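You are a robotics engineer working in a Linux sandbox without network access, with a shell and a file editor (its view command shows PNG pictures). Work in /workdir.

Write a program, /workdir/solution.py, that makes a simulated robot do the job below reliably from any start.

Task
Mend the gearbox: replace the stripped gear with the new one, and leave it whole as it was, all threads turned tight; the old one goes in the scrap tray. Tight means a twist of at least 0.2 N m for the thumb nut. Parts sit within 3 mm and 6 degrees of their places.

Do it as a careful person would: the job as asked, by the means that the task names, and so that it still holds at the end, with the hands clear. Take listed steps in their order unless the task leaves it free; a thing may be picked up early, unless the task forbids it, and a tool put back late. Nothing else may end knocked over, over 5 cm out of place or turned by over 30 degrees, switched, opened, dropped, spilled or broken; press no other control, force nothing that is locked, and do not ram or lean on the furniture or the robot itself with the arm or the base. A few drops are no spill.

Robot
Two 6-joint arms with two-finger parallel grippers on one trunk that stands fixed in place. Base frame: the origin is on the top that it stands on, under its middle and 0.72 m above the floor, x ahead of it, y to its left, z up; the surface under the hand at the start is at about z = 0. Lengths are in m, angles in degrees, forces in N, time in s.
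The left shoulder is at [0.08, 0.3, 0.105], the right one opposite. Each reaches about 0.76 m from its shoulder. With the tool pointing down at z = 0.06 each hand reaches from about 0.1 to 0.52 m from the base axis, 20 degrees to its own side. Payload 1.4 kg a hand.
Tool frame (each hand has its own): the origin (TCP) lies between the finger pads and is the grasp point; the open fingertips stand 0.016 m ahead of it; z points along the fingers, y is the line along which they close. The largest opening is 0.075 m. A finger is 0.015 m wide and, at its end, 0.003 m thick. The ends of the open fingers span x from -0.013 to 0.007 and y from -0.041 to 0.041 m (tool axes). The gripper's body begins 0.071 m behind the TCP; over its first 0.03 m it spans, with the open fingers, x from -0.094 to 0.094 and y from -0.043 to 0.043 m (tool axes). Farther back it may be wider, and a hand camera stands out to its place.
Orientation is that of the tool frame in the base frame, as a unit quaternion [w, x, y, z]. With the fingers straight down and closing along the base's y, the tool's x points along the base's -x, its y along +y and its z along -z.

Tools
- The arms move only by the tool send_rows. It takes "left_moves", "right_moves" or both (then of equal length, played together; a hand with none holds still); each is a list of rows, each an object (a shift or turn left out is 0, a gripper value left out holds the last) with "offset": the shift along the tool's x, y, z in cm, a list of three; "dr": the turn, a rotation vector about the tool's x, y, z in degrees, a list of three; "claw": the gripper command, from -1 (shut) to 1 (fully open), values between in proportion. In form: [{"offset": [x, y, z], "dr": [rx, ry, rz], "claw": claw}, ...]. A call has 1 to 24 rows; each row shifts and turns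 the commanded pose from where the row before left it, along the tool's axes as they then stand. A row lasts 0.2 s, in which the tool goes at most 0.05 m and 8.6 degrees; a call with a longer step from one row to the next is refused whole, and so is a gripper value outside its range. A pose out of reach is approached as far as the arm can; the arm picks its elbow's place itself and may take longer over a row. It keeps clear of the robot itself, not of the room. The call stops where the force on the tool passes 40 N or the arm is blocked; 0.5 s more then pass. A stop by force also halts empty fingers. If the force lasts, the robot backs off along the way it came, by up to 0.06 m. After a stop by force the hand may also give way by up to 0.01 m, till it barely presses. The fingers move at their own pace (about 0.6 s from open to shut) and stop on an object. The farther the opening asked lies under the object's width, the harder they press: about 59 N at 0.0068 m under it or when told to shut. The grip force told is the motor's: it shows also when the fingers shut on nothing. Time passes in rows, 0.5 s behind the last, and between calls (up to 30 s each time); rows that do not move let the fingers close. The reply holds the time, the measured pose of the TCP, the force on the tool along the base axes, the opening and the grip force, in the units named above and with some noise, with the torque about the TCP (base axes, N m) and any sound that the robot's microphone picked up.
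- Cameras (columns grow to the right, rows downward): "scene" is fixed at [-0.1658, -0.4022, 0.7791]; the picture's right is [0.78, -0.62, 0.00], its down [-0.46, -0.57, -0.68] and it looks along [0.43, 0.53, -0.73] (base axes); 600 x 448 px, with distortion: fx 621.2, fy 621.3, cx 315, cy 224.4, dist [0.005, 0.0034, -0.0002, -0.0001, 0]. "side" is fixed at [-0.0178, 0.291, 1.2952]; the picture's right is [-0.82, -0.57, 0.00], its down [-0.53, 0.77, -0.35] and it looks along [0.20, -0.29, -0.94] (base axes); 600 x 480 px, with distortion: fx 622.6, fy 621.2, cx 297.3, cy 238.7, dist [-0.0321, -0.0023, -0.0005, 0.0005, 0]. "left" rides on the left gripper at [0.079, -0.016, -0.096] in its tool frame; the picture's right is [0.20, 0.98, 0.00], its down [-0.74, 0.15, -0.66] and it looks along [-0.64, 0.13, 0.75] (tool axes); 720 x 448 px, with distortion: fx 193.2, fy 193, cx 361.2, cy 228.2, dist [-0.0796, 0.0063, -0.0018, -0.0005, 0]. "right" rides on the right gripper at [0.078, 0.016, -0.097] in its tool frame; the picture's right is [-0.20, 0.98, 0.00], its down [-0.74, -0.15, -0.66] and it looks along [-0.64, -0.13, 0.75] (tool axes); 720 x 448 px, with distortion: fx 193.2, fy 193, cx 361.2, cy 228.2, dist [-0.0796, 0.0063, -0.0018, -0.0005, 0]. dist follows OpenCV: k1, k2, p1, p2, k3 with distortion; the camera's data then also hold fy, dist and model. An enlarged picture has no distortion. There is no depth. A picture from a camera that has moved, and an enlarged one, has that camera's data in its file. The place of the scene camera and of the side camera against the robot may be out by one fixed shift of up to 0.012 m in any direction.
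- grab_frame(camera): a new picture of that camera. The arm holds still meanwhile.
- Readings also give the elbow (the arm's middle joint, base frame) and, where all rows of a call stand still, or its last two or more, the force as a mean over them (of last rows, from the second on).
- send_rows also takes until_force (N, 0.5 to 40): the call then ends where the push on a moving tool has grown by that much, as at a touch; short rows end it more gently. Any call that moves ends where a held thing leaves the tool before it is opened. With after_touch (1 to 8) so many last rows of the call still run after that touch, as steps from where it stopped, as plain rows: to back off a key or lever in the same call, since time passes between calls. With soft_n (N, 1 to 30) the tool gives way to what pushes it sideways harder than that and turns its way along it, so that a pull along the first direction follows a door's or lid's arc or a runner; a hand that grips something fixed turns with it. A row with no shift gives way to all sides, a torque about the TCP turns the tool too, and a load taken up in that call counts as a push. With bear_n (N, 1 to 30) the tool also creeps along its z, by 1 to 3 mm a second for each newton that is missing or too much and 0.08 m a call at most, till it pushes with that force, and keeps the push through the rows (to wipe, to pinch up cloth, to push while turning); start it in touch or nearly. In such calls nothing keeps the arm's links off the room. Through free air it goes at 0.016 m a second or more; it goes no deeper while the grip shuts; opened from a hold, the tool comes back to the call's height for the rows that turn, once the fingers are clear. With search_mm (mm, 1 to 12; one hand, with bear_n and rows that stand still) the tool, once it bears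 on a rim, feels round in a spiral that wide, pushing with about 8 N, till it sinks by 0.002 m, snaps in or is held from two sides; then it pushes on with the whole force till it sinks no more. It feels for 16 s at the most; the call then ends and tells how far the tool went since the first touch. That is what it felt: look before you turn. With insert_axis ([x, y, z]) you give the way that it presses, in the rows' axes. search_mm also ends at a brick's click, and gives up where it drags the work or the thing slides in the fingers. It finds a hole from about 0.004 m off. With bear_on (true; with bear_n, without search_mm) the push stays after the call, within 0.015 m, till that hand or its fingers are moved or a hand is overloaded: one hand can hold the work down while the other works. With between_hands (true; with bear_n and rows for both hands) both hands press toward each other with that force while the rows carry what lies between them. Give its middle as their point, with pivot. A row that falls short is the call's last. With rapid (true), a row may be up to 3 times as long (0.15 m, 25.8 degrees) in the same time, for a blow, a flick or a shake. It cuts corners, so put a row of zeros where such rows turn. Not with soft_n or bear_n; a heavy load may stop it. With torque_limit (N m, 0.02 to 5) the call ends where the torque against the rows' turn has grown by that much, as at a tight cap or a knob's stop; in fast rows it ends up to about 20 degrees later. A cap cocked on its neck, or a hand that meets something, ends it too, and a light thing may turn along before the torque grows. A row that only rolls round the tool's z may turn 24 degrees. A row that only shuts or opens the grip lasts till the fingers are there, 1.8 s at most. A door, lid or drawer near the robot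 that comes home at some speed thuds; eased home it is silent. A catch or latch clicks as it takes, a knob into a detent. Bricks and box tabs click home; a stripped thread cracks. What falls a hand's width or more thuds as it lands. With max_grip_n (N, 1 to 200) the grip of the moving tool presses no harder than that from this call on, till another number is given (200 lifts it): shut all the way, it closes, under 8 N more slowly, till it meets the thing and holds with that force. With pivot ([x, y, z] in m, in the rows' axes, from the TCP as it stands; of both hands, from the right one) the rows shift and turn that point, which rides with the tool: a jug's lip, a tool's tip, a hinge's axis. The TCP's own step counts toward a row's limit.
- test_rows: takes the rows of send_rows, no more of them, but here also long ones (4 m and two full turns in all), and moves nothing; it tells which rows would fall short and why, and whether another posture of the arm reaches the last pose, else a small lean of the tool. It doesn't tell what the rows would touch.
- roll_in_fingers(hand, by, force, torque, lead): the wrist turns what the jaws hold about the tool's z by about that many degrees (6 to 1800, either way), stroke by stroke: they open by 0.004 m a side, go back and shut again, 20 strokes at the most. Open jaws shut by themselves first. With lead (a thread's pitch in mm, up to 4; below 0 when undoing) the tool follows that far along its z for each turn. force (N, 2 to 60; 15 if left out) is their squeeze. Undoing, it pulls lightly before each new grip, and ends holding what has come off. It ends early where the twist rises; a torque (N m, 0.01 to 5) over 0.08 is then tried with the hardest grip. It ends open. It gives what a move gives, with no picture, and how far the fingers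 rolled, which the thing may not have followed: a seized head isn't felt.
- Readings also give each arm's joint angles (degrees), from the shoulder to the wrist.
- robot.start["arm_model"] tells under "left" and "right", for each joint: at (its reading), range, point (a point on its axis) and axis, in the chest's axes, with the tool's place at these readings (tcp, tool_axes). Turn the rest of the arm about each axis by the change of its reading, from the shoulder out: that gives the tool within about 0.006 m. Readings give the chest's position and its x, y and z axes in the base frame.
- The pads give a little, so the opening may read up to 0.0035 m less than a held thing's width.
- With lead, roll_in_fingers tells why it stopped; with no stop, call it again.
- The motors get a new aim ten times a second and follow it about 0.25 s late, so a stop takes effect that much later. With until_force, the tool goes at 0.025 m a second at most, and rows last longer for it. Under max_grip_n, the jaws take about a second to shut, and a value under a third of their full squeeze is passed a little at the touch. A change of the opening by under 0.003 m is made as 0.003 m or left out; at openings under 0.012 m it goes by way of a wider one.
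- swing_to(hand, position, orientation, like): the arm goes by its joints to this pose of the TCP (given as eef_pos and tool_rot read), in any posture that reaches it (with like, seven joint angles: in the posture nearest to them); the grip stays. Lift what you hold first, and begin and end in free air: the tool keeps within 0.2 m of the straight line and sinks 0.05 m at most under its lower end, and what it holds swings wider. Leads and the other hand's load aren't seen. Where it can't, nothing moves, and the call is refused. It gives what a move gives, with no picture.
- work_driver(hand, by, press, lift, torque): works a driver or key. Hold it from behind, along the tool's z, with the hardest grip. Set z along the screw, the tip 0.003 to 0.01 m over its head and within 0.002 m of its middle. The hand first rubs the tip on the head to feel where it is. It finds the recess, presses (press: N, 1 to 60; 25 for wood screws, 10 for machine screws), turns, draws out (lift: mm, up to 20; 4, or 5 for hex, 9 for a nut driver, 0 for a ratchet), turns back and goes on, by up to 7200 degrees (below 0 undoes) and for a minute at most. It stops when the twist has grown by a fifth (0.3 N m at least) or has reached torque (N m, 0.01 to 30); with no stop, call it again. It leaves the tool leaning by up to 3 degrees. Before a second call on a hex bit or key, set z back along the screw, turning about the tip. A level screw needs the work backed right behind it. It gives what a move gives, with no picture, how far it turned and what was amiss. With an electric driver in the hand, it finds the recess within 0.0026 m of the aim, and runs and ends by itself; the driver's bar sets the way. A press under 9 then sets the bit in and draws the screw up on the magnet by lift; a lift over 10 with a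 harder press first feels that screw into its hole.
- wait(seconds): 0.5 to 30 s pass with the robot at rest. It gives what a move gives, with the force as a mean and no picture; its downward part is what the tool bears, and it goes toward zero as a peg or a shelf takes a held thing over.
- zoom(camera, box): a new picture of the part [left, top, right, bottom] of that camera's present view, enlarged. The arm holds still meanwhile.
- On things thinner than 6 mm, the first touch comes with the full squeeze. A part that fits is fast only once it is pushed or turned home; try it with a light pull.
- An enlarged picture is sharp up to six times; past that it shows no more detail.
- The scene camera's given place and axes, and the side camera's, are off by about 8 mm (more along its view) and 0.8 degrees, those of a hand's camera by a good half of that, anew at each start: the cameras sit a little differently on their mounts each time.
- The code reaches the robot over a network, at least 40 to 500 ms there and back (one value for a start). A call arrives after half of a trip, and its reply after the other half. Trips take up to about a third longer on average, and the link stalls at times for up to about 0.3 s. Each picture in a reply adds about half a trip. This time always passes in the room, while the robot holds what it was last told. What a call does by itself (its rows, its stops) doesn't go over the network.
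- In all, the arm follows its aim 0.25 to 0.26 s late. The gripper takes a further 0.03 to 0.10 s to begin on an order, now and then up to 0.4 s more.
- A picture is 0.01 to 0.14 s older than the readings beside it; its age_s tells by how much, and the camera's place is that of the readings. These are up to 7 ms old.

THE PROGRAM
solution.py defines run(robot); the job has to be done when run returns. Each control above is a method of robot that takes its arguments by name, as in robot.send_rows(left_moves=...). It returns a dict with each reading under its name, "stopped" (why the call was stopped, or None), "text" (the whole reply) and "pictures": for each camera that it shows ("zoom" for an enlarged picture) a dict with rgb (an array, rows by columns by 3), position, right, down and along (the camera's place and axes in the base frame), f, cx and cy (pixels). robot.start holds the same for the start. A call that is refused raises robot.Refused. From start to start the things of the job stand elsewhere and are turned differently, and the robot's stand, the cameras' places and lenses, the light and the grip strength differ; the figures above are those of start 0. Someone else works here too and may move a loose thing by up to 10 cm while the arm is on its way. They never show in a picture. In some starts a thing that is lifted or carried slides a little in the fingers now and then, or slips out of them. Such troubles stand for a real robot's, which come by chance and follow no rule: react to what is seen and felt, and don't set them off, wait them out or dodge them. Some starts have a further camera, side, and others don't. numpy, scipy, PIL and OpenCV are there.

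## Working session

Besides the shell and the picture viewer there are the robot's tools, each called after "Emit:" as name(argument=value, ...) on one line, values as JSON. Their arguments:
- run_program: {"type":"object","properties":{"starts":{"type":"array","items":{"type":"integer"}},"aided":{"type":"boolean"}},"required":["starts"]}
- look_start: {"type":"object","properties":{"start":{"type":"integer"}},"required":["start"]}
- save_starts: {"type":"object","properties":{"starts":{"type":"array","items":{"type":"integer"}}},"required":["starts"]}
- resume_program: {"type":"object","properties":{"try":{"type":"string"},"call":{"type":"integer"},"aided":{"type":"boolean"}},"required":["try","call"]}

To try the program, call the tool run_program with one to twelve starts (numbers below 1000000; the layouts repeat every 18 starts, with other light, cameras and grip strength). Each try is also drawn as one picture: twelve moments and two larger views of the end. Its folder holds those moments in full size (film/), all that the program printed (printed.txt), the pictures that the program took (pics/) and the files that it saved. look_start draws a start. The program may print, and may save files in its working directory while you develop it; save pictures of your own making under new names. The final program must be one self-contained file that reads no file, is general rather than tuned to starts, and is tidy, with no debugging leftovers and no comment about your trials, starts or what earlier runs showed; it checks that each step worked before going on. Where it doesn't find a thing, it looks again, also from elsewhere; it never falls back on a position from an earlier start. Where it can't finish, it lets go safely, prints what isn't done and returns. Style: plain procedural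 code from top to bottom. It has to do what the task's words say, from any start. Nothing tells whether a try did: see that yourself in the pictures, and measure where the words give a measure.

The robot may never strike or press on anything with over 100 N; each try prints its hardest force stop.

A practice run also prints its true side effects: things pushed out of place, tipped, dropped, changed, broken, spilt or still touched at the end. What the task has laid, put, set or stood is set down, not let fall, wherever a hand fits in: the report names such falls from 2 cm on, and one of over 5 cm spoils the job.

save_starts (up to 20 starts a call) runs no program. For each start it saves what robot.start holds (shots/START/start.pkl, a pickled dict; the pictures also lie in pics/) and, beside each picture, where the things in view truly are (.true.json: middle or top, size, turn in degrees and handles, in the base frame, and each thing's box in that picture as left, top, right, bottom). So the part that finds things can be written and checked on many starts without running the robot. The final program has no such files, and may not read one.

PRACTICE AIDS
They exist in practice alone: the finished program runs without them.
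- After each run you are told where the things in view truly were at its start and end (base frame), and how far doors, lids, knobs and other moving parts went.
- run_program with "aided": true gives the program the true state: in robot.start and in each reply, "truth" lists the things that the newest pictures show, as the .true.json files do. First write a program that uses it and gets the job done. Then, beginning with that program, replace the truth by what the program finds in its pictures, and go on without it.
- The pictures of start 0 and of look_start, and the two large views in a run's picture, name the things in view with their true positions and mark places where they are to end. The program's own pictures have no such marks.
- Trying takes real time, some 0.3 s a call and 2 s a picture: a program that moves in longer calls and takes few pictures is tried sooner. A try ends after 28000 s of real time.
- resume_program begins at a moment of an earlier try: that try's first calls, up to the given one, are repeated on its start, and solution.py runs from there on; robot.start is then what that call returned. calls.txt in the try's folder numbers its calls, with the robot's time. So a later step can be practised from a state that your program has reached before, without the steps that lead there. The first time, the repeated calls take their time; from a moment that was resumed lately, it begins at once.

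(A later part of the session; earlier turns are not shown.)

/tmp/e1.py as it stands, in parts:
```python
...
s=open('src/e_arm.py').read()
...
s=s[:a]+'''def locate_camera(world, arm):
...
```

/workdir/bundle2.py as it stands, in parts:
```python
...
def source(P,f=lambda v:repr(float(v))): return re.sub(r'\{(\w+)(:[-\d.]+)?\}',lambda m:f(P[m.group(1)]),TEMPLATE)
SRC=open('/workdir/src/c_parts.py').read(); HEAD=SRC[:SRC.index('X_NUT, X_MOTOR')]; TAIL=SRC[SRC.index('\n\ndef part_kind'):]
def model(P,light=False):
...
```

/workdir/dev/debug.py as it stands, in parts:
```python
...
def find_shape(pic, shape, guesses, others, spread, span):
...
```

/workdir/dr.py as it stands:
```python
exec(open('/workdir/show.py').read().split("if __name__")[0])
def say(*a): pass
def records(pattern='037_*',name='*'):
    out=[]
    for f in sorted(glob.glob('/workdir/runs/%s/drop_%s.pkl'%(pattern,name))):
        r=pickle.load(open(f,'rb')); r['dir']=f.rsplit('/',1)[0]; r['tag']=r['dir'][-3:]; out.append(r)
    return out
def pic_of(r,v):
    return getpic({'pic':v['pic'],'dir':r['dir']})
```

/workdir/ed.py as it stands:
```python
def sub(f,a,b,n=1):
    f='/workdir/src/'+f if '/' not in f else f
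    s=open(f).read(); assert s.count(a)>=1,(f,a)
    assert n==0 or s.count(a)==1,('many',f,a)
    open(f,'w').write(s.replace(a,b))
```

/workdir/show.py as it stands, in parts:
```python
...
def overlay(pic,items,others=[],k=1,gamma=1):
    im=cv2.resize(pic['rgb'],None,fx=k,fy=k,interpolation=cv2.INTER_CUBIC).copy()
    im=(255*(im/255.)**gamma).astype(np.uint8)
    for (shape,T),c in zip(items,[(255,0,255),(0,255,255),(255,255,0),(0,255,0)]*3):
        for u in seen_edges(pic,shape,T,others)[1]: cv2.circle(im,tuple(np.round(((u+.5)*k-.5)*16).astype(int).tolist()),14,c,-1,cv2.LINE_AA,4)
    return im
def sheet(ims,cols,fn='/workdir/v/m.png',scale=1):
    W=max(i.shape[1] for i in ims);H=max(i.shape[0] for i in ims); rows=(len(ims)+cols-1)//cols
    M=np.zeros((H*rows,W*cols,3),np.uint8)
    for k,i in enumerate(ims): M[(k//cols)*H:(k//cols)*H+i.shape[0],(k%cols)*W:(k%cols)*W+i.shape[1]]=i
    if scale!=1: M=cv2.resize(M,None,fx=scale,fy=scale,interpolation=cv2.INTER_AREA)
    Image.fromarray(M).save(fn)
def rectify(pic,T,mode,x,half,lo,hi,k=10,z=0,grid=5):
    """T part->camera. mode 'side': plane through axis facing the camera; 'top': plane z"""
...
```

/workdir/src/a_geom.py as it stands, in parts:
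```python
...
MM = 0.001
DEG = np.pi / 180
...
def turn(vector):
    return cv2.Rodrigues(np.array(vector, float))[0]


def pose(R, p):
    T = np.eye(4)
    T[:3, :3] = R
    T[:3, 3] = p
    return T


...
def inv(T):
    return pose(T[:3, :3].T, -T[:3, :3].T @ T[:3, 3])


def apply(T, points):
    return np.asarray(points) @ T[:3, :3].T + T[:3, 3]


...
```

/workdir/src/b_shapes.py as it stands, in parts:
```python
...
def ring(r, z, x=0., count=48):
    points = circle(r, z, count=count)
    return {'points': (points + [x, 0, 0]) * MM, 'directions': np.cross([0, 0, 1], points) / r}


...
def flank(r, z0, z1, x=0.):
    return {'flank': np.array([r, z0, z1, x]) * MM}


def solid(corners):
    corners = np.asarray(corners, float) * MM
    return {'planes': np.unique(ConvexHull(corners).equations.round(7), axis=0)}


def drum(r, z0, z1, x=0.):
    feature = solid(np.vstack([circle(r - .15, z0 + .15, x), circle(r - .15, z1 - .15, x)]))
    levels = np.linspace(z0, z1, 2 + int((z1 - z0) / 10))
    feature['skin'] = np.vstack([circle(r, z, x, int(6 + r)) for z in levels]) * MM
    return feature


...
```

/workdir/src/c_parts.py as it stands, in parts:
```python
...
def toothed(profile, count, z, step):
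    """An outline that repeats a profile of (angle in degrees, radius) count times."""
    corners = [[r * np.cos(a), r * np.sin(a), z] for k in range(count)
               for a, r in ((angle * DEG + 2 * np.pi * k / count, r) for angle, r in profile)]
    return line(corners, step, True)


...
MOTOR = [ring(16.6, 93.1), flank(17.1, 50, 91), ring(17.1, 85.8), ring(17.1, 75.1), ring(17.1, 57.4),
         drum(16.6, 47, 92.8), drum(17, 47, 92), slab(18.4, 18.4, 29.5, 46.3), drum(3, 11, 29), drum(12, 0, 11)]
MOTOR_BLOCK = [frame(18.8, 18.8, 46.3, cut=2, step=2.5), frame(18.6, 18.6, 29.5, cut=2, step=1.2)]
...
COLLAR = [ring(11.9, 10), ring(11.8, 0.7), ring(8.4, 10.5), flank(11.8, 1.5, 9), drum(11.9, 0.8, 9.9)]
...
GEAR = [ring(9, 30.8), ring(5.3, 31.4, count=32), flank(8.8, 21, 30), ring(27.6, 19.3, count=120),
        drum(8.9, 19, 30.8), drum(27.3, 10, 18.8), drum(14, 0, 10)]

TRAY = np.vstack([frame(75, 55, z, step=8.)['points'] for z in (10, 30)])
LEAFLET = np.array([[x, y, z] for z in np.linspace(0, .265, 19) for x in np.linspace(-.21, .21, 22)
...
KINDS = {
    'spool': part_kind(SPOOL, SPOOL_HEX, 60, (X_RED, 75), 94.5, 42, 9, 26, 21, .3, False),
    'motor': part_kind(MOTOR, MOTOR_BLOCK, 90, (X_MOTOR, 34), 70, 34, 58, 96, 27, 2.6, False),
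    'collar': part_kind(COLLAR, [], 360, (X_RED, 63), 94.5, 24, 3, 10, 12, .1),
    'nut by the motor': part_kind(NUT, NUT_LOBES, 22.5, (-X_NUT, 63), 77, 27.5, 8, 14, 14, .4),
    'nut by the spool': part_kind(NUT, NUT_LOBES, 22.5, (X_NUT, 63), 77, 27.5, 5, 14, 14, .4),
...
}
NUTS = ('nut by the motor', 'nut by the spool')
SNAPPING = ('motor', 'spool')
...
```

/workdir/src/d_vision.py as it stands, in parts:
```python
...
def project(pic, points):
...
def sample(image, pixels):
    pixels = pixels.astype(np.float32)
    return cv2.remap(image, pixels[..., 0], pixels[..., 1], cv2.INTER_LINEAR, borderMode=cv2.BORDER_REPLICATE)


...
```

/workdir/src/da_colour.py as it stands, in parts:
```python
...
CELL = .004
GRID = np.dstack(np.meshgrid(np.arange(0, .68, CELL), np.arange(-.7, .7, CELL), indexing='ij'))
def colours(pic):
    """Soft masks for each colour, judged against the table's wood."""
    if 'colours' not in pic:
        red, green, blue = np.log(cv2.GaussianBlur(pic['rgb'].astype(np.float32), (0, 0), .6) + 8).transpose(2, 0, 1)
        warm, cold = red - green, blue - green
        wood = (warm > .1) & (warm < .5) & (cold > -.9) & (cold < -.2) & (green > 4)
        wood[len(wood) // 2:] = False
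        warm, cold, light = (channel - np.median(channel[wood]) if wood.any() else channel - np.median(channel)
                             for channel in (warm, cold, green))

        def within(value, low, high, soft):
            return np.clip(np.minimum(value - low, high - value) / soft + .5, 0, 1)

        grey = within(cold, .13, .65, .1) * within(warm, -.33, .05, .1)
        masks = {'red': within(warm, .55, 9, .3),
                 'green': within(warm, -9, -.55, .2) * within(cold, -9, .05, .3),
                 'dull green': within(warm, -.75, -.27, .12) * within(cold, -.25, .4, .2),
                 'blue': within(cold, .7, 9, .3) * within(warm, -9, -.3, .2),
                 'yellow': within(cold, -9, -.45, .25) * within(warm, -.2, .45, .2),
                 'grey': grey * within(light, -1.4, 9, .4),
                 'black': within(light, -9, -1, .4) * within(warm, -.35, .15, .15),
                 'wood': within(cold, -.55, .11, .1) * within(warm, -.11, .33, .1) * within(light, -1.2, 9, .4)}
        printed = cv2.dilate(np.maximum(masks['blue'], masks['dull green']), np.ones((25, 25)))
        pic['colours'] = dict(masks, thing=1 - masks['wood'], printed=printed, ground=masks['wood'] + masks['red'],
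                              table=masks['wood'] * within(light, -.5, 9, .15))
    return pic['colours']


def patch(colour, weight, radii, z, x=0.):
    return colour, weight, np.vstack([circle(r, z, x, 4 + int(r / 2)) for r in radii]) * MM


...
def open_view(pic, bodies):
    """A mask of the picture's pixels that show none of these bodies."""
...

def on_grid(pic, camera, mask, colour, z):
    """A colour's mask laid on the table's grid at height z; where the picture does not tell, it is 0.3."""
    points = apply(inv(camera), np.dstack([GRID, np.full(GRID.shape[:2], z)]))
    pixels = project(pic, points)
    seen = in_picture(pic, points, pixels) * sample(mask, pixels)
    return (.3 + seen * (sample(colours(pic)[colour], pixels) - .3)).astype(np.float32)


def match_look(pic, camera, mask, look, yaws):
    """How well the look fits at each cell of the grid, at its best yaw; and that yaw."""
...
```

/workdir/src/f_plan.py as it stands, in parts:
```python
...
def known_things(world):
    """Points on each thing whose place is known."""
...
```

View /workdir/v/m.png

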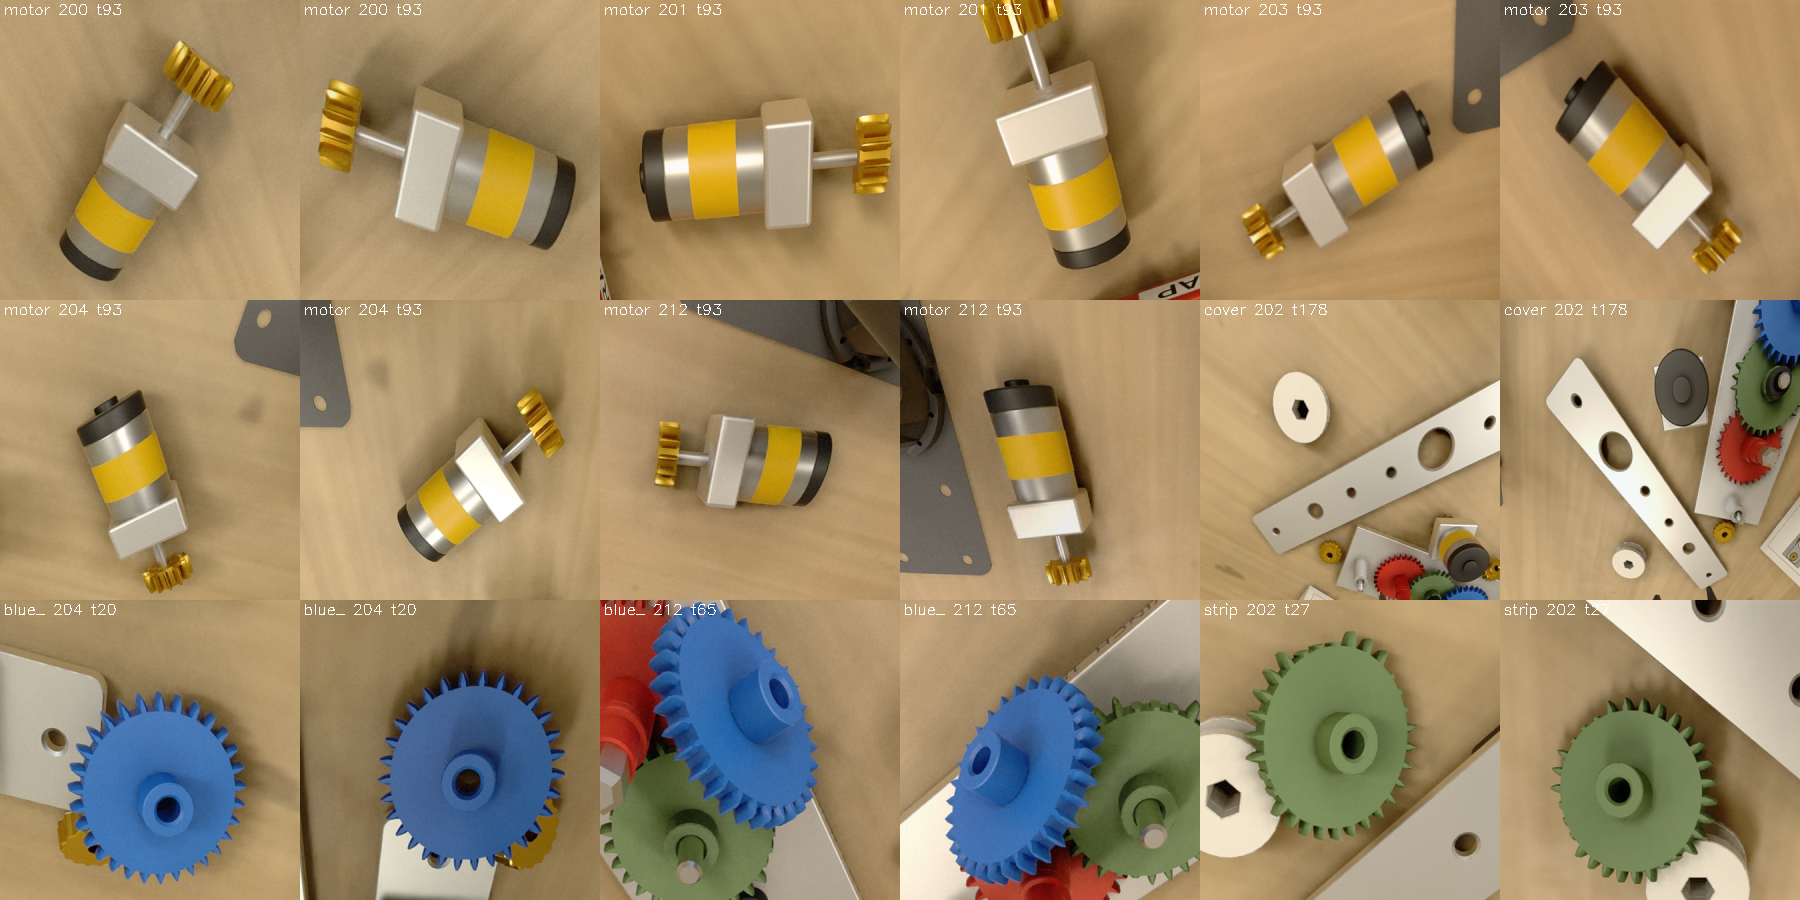

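```bash
cd /workdir && cat > t7.py <<'EOF'
exec(open('/workdir/dr.py').read())
def middle(name): return np.array([0,0,KINDS[name]['height']/2])
def R_(b,t): return turn([0,0,b*DEG])@turn([0,t*DEG,0])
def rough(r,z,shape,tilts,bearings):
    pic=pic_of(r,z); c=np.array(r['truth']['centre']); best=[]
    for t in tilts:
        for b in bearings:
            R=R_(b,t); T=inv(z['camera'])@pose(R,c-R@middle(r['name']))
            best.append(find_shape(pic,shape,[T],z['others'][:1],[.008]*3+[.2]*3,.01))
    return pic,max(best,key=lambda f:f['score'])
def rec(n,tag): return [r for r in records(name=n) if r['tag']==tag][0]
if __name__=='__main__':
    ims=[]
    r=rec('spool','200'); sh=[ring(21,25.7),ring(21,18.6),ring(21,.3),ring(21,3.5),drum(21,19,25.4),drum(21,.5,3.3),drum(17,3.5,19)]
    pic,f=rough(r,r['zooms'][0],sh,[90],range(0,360,15)); print(f['share']); ims.append(rectify(pic,f['T'],'side',0,25,-10,40,k=10))
    r=rec('motor','201'); sh=MOTOR+MOTOR_BLOCK
    pic,f=rough(r,r['zooms'][1],sh,[93],range(0,360,15)); print(f['share']); ims.append(rectify(pic,f['T'],'side',0,50,-2,98,k=5))
    r=rec('nut_by_the_motor','202'); sh=[ring(13,14),ring(13,5),ring(8,0),ring(3.4,0),drum(12.2,5,14),drum(8,0,5)]
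    pic,f=rough(r,r['zooms'][1],sh,[134],range(0,360,15)); print(f['share']); ims.append(overlay(pic,[(sh,f['T'])],k=2)[200:700,470:970])
    r=rec('stripped_gear','212'); sh=[ring(9.3,0),ring(5,0),ring(27.6,10,count=120)]+GEAR
    pic,f=rough(r,r['zooms'][1],sh,[176],[0]); print(f['share']); ims.append(rectify(pic,f['T'],'top',0,16,-16,16,k=15,z=0,grid=2))
    r=rec('nut_by_the_spool','200'); sh=[ring(13,5),ring(8,0),ring(3.4,0),drum(12.2,5,14),drum(8,0,5)]
    pic,f=rough(r,r['zooms'][1],sh,[180],[0]); print(f['share']); ims.append(rectify(pic,f['T'],'top',0,16,-16,16,k=15,z=0,grid=2))
    r=rec('collar','206'); sh=COLLAR+[ring(8.4,0)]
    pic,f=rough(r,r['zooms'][1],sh,[90],range(0,360,15)); print(f['share']); ims.append(rectify(pic,f['T'],'side',0,16,-11,21,k=15,grid=2))
    sheet(ims,3)
EOF
python3 t7.py
```

```text
0.3947594395261691
0.6306937166762744
0.42775845538032625
0.12250992599123613
0.6513471024776837
0.6346829948185131
```

View /workdir/v/m.png

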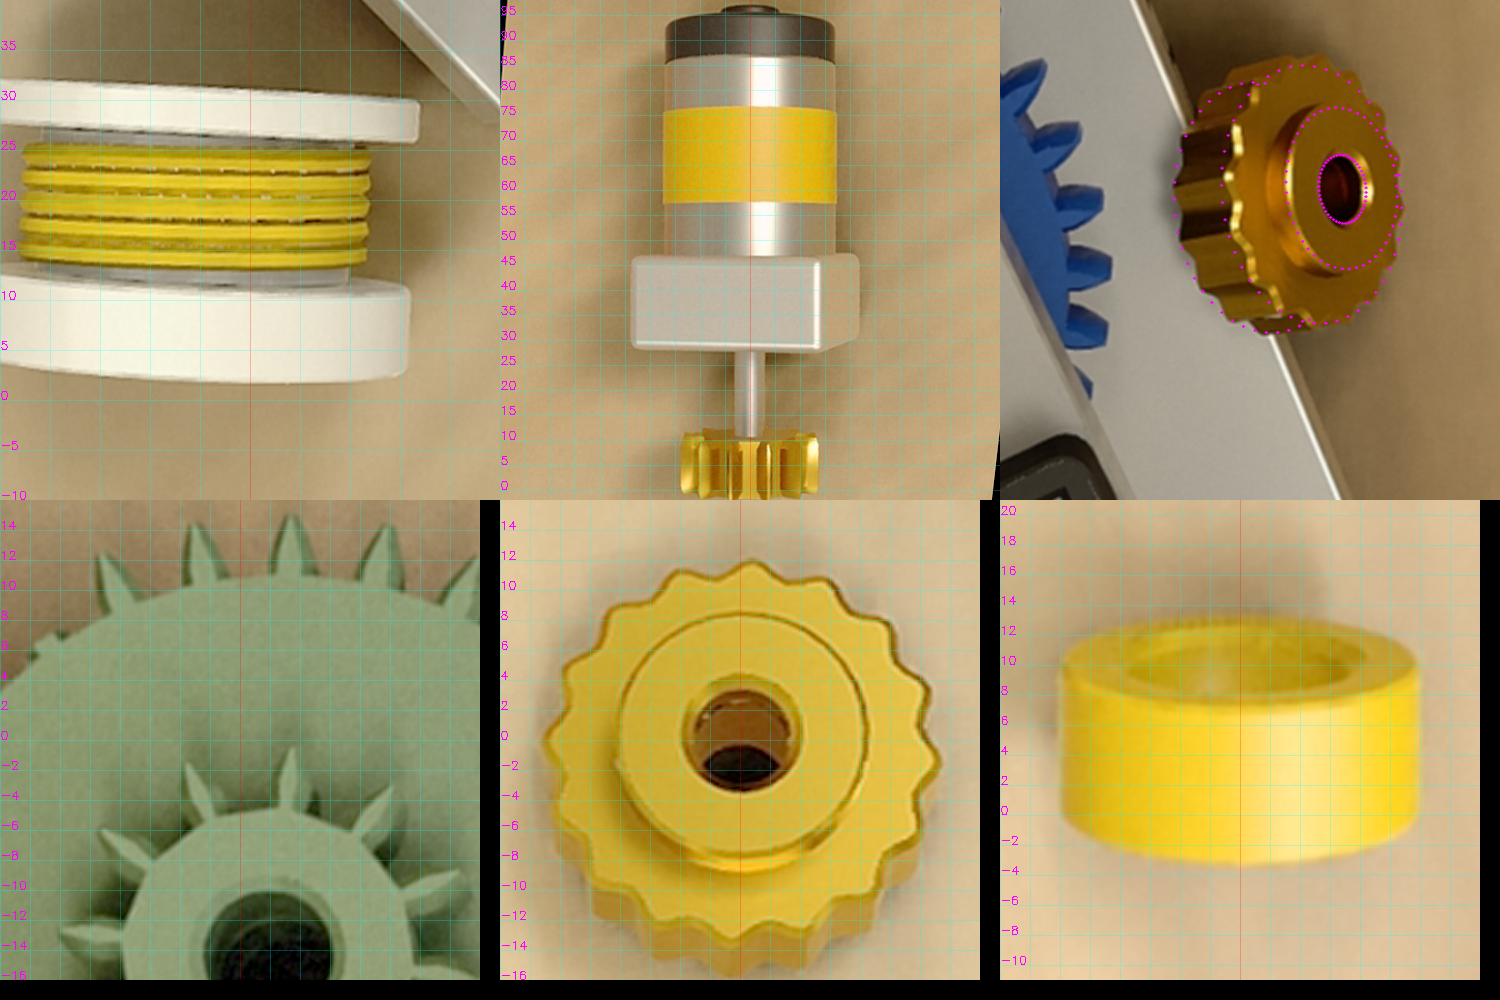

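```bash
cd /workdir && python3 - <<'EOF'
from ed import sub
sub('c_parts.py','''TRAY = np.vstack(''','''# What a part shows besides when it does not stand upright.
SPOOL_FALLEN = [ring(21, 3.4), flank(21, 19, 25.4), flank(21, .4, 3.2), flank(17.2, 5, 17), ring(6.3, 0, count=24)]
MOTOR_FALLEN = [flank(3, 12, 28), flank(13.7, 1, 10), ring(11, 0), ring(11, 11)]
NUT_FALLEN = [ring(12.9, 5), flank(13.1, 5.5, 13.5), ring(8.1, .1, count=64), ring(3.5, 0, count=24), flank(8, .5, 4.5),
              drum(7.9, .3, 5)]
GEAR_FALLEN = [ring(27.6, 10, count=120), ring(5, 0, count=32),
               toothed(((0, 14), (6, 11.8), (7, 9.5), (23, 9.5), (24, 11.8)), 12, 0, 1.5)]

TRAY = np.vstack(''')
sub('c_parts.py','''NUTS = (''','''for kind_name, fallen, waist, girth, tint in (
        ('spool', SPOOL_FALLEN, 19, 42, 'grey'), ('motor', MOTOR_FALLEN, 66, 34, 'yellow'),
        ('collar', [ring(8.4, -.3)], 5, 24, 'yellow'), ('spacer', [ring(5.3, -.2, count=32)], 5, 15.8, 'black'),
        ('nut by the motor', NUT_FALLEN, 9, 27.5, 'yellow'), ('nut by the spool', NUT_FALLEN, 9, 27.5, 'yellow'),
        ('cover', [], 4, 48.6, 'grey'), ('blue gear', GEAR_FALLEN, 14.5, 64, 'blue'),
        ('stripped gear', GEAR_FALLEN, 14.5, 64, 'dull green'), ('new gear', GEAR_FALLEN, 14.5, 64, 'green')):
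    KINDS[kind_name].update(fallen=fallen, waist=np.array([0, 0, waist * MM]), girth=girth * MM, colour=tint)
NUTS = (''')
sub('da_colour.py','''table=masks['wood'] * within(light, -.5, 9, .15))
''','''table=masks['wood'] * within(light, -.5, 9, .15))
        pic['colours'].update({'not ' + colour: 1 - mask for colour, mask in masks.items()})
''')
EOF
cat > t8.py <<'EOF'
exec(open('/workdir/dr.py').read())
import time
def blobs(world, pic, camera, hiding, name, last):
    kind=KINDS[name]; things=known_things(world)
    alike=[o for o in things if o=='leaflet' or o in KINDS and o not in (name,'cover') and ('gear' in o)==('gear' in name)]
    mask=open_view(pic,hiding+[([solid(things[o]/MM) for o in alike],inv(camera))])
    r=kind['girth']/2/MM
    col=kind['colour']
    look=[patch(col,2,(.3*r,.7*r) if name!='motor' else (4,8),10),patch('not '+col,1,[1.25*r+6],10)]
    if name=='spool': look=[patch('thing',2,(5,11),10),patch('grey',1,(8,15),10),patch('ground',1,[36],10)]
    scores,_=match_look(pic,camera,mask,look,np.zeros(1))
    rank=scores-.7*np.linalg.norm(GRID-last[:2,3],axis=2)
    out=[]
    for _ in range(6):
        cell=np.unravel_index(rank.argmax(),rank.shape)
        out.append((scores[cell],GRID[cell])); rank[np.linalg.norm(GRID-GRID[cell],axis=2)<.03]=-9
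    return out
for n in KINDS:
    if n=='cover': continue
    for r in records(name=n.replace(' ','_')):
        t=r['truth']
        if not t or t['centre'][2]<0: continue
        w=pickle.loads(r['world']); s=[]
        for v in r['views']:
            B=blobs(w,pic_of(r,v),v['camera'],v['hiding'],n,r['last'])
            e=v['camera'][:3,3]; c=np.array(t['centre']); g=(e+(c-e)*(e[2]-.01)/(e[2]-c[2]))[:2]
            hit=[i for i,(sc,p) in enumerate(B) if np.linalg.norm(p-g)<(.03 if n!='motor' else .04)]
            s.append('#%d %.2f d%2.0f (next %.2f)'%(hit[0],B[hit[0]][0],1000*np.linalg.norm(B[hit[0]][1]-g),max(b[0] for i,b in enumerate(B) if i not in hit)) if hit else '-- MISS best %.2f     '%B[0][0])
        print('%-16s'%n,r['tag'],'t%3d'%t['tilt'],' | '.join(s))
EOF
python3 t8.py
```

```text
spool            200 t 90 #4 0.75 d 8 (next 0.91) | #4 0.78 d 9 (next 0.93) | #3 0.77 d 9 (next 0.90)
spool            201 t180 #0 0.98 d 5 (next 0.85) | #0 1.00 d 7 (next 0.93) | #0 0.99 d 4 (next 0.89)
spool            202 t  0 #0 0.99 d10 (next 0.93) | #0 1.01 d14 (next 0.94) | #0 1.01 d 9 (next 0.93)
spool            205 t  0 #0 1.03 d 6 (next 0.89) | #1 1.03 d 8 (next 0.94) | #0 1.03 d10 (next 0.92)
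spool            206 t  0 #0 0.96 d13 (next 0.90) | #0 0.96 d12 (next 0.91) | #0 0.95 d10 (next 0.88)
spool            212 t180 #0 1.01 d 7 (next 0.92) | #0 1.02 d 7 (next 0.94) | #0 1.00 d10 (next 0.94)
motor            200 t 93 #1 1.00 d26 (next 0.98) | #0 1.01 d24 (next 0.86) | #0 1.00 d20 (next 0.84)
motor            201 t 93 #1 1.00 d15 (next 0.98) | #0 1.00 d10 (next 0.91) | #0 1.01 d14 (next 0.86)
motor            202 t  0 #0 0.46 d28 (next 0.46) | -- MISS best 0.51      | #0 0.58 d14 (next 0.50)
motor            203 t 93 -- MISS best 0.88      | #0 1.01 d20 (next 0.89) | #0 1.01 d17 (next 0.90)
motor            204 t 93 #0 0.96 d16 (next 0.90) | #0 1.00 d 9 (next 0.95) | #0 0.98 d13 (next 0.92)
motor            205 t  0 -- MISS best 0.45      | #3 0.35 d16 (next 0.70) | -- MISS best 0.45     
motor            206 t 93 #0 1.00 d22 (next 0.95) | #0 1.00 d20 (next 0.96) | #0 0.96 d33 (next 0.87)
motor            212 t 93 -- MISS best 0.48      | #0 0.99 d28 (next 0.90) | #0 1.02 d18 (next 0.92)
collar           200 t  0 #0 1.00 d 6 (next 0.44) | #0 0.91 d 7 (next 0.44) | #0 0.95 d 4 (next 0.81)
collar           201 t180 #0 0.90 d 3 (next 0.84) | #0 0.91 d 3 (next 0.79) | #0 0.90 d 3 (next 0.78)
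collar           202 t 90 -- MISS best 0.45      | #0 0.93 d11 (next 0.59) | #0 0.99 d14 (next 0.33)
collar           203 t  0 #0 0.91 d 9 (next 0.78) | #0 0.87 d 9 (next 0.45) | #0 0.88 d11 (next 0.88)
collar           204 t  0 #0 0.82 d 6 (next 0.62) | #0 0.92 d 7 (next 0.79) | #0 0.91 d 5 (next 0.53)
collar           205 t180 #0 1.02 d 7 (next 0.44) | #0 1.00 d 9 (next 0.44) | #0 0.98 d 8 (next 0.40)
collar           206 t 90 #0 0.97 d 5 (next 0.44) | #0 0.95 d 5 (next 0.42) | #0 0.88 d 4 (next 0.44)
collar           212 t 90 #0 0.92 d12 (next 0.51) | #0 0.96 d12 (next 0.44) | #0 0.93 d11 (next 0.61)
nut by the motor 200 t  0 #0 1.02 d10 (next 0.79) | #0 1.00 d 9 (next 0.92) | #0 0.63 d 6 (next 0.40)
nut by the motor 201 t  0 #0 0.99 d 6 (next 0.74) | #0 0.99 d 6 (next 0.76) | #0 0.99 d 6 (next 0.44)
nut by the motor 202 t134 #0 1.00 d12 (next 0.47) | #0 0.93 d12 (next 0.48) | #0 1.00 d11 (next 0.61)
nut by the motor 203 t180 #0 0.98 d 7 (next 0.64) | #0 0.99 d 6 (next 0.44) | #0 0.98 d 4 (next 0.72)
nut by the motor 204 t  0 #0 1.01 d14 (next 0.74) | #0 1.02 d16 (next 0.77) | #0 1.02 d14 (next 0.58)
nut by the motor 205 t180 #0 0.97 d 1 (next 0.46) | #0 0.98 d 1 (next 0.83) | #0 0.99 d 3 (next 0.44)
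nut by the motor 206 t  0 #0 1.00 d 9 (next 0.71) | #0 1.00 d 5 (next 0.54) | #0 1.00 d10 (next 0.80)
nut by the motor 212 t  0 #0 1.01 d13 (next 0.68) | #0 1.02 d13 (next 0.47) | #0 1.02 d12 (next 0.57)
nut by the spool 200 t180 #0 0.93 d 8 (next 0.77) | #0 0.92 d 9 (next 0.73) | #0 0.93 d 9 (next 0.73)
nut by the spool 201 t  0 #0 0.98 d 2 (next 0.48) | #0 0.97 d 5 (next 0.55) | #0 0.88 d 7 (next 0.62)
nut by the spool 202 t180 #0 0.99 d15 (next 0.44) | #0 0.98 d14 (next 0.46) | #0 0.66 d18 (next 0.82)
nut by the spool 203 t  0 #0 1.00 d11 (next 0.85) | #0 0.99 d 9 (next 0.63) | #0 0.98 d11 (next 0.87)
nut by the spool 204 t  0 #0 0.98 d 5 (next 0.62) | #0 0.99 d 8 (next 0.60) | #0 0.99 d 5 (next 0.64)
nut by the spool 205 t  0 #0 0.99 d 2 (next 0.46) | #0 0.98 d 3 (next 0.46) | #0 0.99 d 2 (next 0.47)
nut by the spool 206 t  0 #0 0.98 d 6 (next 0.47) | #0 0.98 d 6 (next 0.48) | #0 0.99 d 6 (next 0.46)
nut by the spool 212 t180 #0 0.97 d16 (next 0.56) | #0 0.98 d15 (next 0.47) | #0 0.98 d19 (next 0.59)
spacer           200 t180 #5 0.54 d 8 (next 0.84) | #0 0.82 d 7 (next 0.88) | #1 0.65 d 9 (next 0.74)
spacer           201 t  0 #0 0.82 d 7 (next 0.84) | #0 0.73 d 3 (next 0.83) | #0 0.91 d 5 (next 0.84)
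spacer           202 t  0 #1 0.52 d 3 (next 0.83) | -- MISS best 0.85      | #0 0.82 d 5 (next 0.88)
spacer           203 t180 #4 0.58 d 7 (next 0.82) | #0 0.72 d 5 (next 0.87) | #5 0.55 d 5 (next 0.80)
spacer           204 t 90 #2 0.62 d10 (next 0.82) | #0 0.78 d10 (next 0.82) | -- MISS best 0.83     
spacer           205 t  0 #0 0.94 d 3 (next 0.84) | #0 0.83 d 4 (next 0.83) | #0 0.96 d 5 (next 0.83)
spacer           212 t180 #0 0.77 d 8 (next 0.81) | #0 0.67 d 7 (next 0.82) | #0 0.81 d 9 (next 0.88)
blue gear        200 t  5 #0 1.03 d10 (next 0.54) | #0 1.03 d 9 (next 0.56) | #0 1.03 d11 (next 0.51)
blue gear        201 t  0 #0 0.96 d 6 (next 0.55) | #0 0.98 d 4 (next 0.57) | #0 0.81 d 7 (next 0.52)
blue gear        202 t  0 #0 1.01 d 3 (next 0.59) | #0 1.03 d 3 (next 0.64) | #0 1.03 d 4 (next 0.60)
blue gear        203 t  5 #0 1.00 d13 (next 0.51) | #0 1.00 d10 (next 0.55) | #0 0.99 d11 (next 0.54)
blue gear        204 t 20 #0 1.03 d 6 (next 0.66) | #0 1.02 d 6 (next 0.64) | #0 0.99 d 8 (next 0.56)
blue gear        205 t  0 #0 0.98 d10 (next 0.46) | #0 0.95 d 6 (next 0.51) | #0 0.95 d 8 (next 0.48)
blue gear        206 t  0 #0 0.91 d12 (next 0.46) | #0 1.00 d12 (next 0.52) | #0 0.84 d11 (next 0.47)
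blue gear        212 t 65 #0 1.01 d20 (next 0.52) | #0 0.95 d12 (next 0.59) | #0 0.96 d17 (next 0.56)
stripped gear    200 t  8 #0 0.98 d 8 (next 0.51) | #0 0.97 d 6 (next 0.54) | #0 0.96 d 8 (next 0.51)
stripped gear    201 t 17 #0 0.84 d10 (next 0.48) | #0 0.81 d 1 (next 0.52) | #0 0.87 d 5 (next 0.53)
stripped gear    202 t 27 #0 0.95 d16 (next 0.49) | #0 0.91 d13 (next 0.49) | #0 0.96 d14 (next 0.53)
stripped gear    203 t  0 #0 0.94 d 8 (next 0.49) | #0 0.94 d10 (next 0.47) | #0 0.95 d14 (next 0.49)
stripped gear    204 t180 #0 0.93 d13 (next 0.49) | #0 0.95 d10 (next 0.59) | #0 0.93 d17 (next 0.49)
stripped gear    205 t  0 #0 1.02 d12 (next 0.51) | #0 1.02 d13 (next 0.49) | #0 1.01 d11 (next 0.51)
stripped gear    206 t  0 #0 0.96 d11 (next 0.53) | #0 0.98 d 7 (next 0.56) | #0 0.97 d10 (next 0.53)
stripped gear    212 t176 #0 0.99 d15 (next 0.50) | #0 1.00 d14 (next 0.49) | #0 0.97 d20 (next 0.52)
new gear         201 t 18 #0 0.80 d 7 (next 0.48) | #0 0.82 d 3 (next 0.52) | #0 0.83 d 6 (next 0.50)
new gear         203 t  0 #0 1.03 d19 (next 0.56) | #0 1.03 d18 (next 0.55) | #0 1.03 d16 (next 0.53)
new gear         204 t  0 #0 1.03 d12 (next 0.54) | #0 1.03 d13 (next 0.55) | #0 1.03 d11 (next 0.53)
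new gear         205 t  0 #0 1.03 d15 (next 0.54) | #0 1.03 d15 (next 0.52) | #0 1.02 d13 (next 0.53)
new gear         206 t  0 #0 1.03 d 7 (next 0.55) | #0 1.02 d 7 (next 0.55) | #0 1.03 d 7 (next 0.52)
```

```bash
cd /workdir && python3 - <<'EOF'
exec(open('/workdir/dr.py').read())
ims=[]
for r in records(name='spacer'):
    v=r['views'][0]; pic=pic_of(r,v); u=project(pic,apply(inv(v['camera']),r['truth']['centre'])).round().astype(int)
    C=colours(pic); sl=(slice(max(0,u[1]-30),u[1]+30),slice(u[0]-30,u[0]+30))
    col=[pic['rgb'][sl]]+[np.dstack([C[k][sl]*255]*3).astype(np.uint8) for k in ('black','thing')]
    ims.append(cv2.resize(np.vstack(col),None,fx=4,fy=4,interpolation=cv2.INTER_NEAREST))
sheet(ims,7)
EOF
```

```text
(no output)
```

View /workdir/v/m.png

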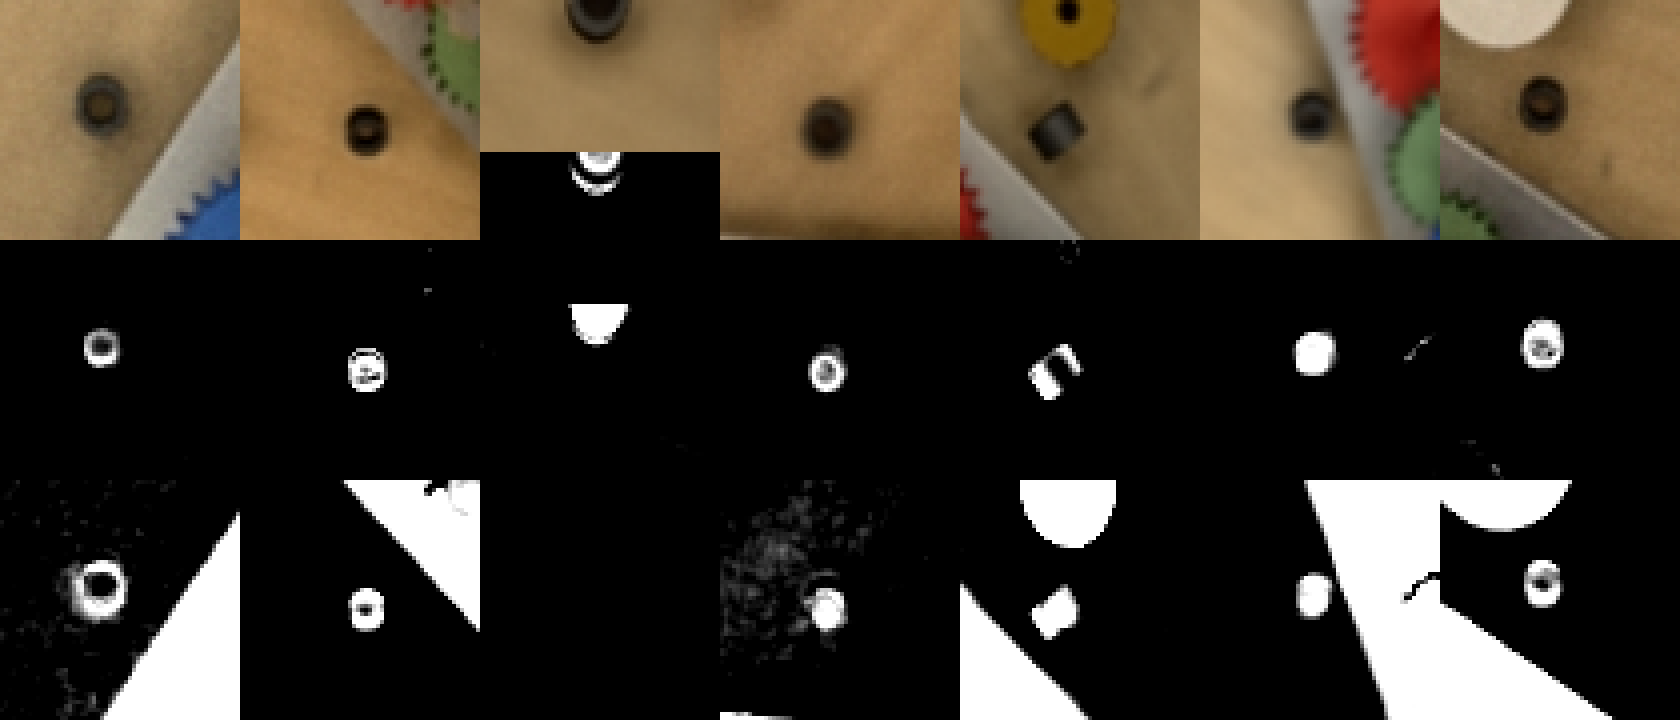

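```bash
cd /workdir && python3 - <<'EOF'
from ed import sub
sub('da_colour.py','''        pic['colours'].update({'not ' + colour: 1 - mask for colour, mask in masks.items()})
''','')
sub('da_colour.py','''def on_grid(pic, camera, mask, colour, z):
    """A colour's mask laid on the table's grid at height z; where the picture does not tell, it is 0.3."""''','''def on_grid(pic, camera, mask, colour, z, unknown=.3):
    """A colour's mask laid on the table's grid at height z; unknown stands where the picture does not tell."""''')
sub('da_colour.py','''(.3 + seen * (sample(colours(pic)[colour], pixels) - .3))''','''(unknown + seen * (sample(colours(pic)[colour], pixels) - unknown))''')
sub('c_parts.py',"""19, 42, 'grey'), ('motor', MOTOR_FALLEN, 66, 34, 'yellow'),""","""19, 42, 'grey+yellow'), ('motor', MOTOR_FALLEN, 66, 34, 'yellow+black'),""")
sub('c_parts.py',"colour=tint)","colours=tint.split('+'))")
EOF
cat > t8.py <<'EOF'
exec(open('/workdir/dr.py').read())
import time
def spots_of_colour(world, pic, camera, hiding, name, last):
    kind, things = KINDS[name], known_things(world)
    alike = [other for other in things if other == 'leaflet' or other in KINDS and other != 'cover' and ('gear' in other) == ('gear' in name)]
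    size = kind['girth'] / CELL
    scores = 0
    for masked in (things, alike):
        mask = open_view(pic, hiding + [([solid(things[other] / MM) for other in masked], inv(camera))])
        layer = sum(on_grid(pic, camera, mask, colour, .01, 0.) for colour in kind['colours']).clip(0, 1)
        scores = np.maximum(scores, cv2.GaussianBlur(layer, (0, 0), .25 * size) - 1.5 * cv2.GaussianBlur(layer, (0, 0), .9 * size))
    rank = scores - .5 * np.linalg.norm(GRID - last[:2, 3], axis=2) - (scores<.08)
    out=[]
    for _ in range(6):
        cell=np.unravel_index(rank.argmax(),rank.shape)
        out.append((scores[cell],GRID[cell])); rank[np.linalg.norm(GRID-GRID[cell],axis=2)<.03]=-9
    return out
if __name__=='__main__':
  for n in KINDS:
    if n=='cover': continue
    for r in records(name=n.replace(' ','_')):
        t=r['truth']
        if not t or t['centre'][2]<0: continue
        w=pickle.loads(r['world']); s=[]; odd=False
        for v in r['views']:
            B=spots_of_colour(w,pic_of(r,v),v['camera'],v['hiding'],n,r['last'])
            e=v['camera'][:3,3]; c=np.array(t['centre']); g=(e+(c-e)*(e[2]-.01)/(e[2]-c[2]))[:2]
            hit=[i for i,(sc,p) in enumerate(B) if np.linalg.norm(p-g)<(.03 if n!='motor' else .045)]
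            s.append('#%d %.2f (next %.2f)'%(hit[0],B[hit[0]][0],max(b[0] for i,b in enumerate(B) if i not in hit)) if hit else '-- MISS best %.2f  '%B[0][0])
            odd|=not hit or hit[0]>0 or B[hit[0]][0]<.25
        if odd: print('%-16s'%n,r['tag'],'t%3d'%t['tilt'],' | '.join(s))
EOF
python3 t8.py
```

```text
motor            200 t 93 #1 0.49 (next 0.49) | #0 0.51 (next 0.36) | #0 0.50 (next 0.50)
motor            201 t 93 #1 0.45 (next 0.49) | #0 0.48 (next 0.39) | #0 0.50 (next 0.40)
motor            203 t 93 #1 0.38 (next 0.46) | #1 0.48 (next 0.44) | #0 0.50 (next 0.51)
motor            212 t 93 -- MISS best 0.30   | #0 0.42 (next 0.38) | #0 0.46 (next 0.39)
collar           202 t 90 -- MISS best 0.12   | #0 0.54 (next 0.24) | #0 0.60 (next 0.00)
nut by the spool 202 t180 #0 0.62 (next 0.00) | #0 0.61 (next 0.20) | #1 0.37 (next 0.51)
spacer           200 t180 #0 0.26 (next 0.38) | #0 0.52 (next 0.46) | #1 0.37 (next 0.52)
spacer           202 t  0 #0 0.24 (next 0.27) | #1 0.30 (next 0.34) | #0 0.50 (next 0.29)
spacer           203 t180 #0 0.31 (next 0.25) | #0 0.42 (next 0.40) | #3 0.28 (next 0.52)
spacer           204 t 90 #0 0.32 (next 0.27) | #0 0.46 (next 0.26) | #3 0.24 (next 0.41)
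```

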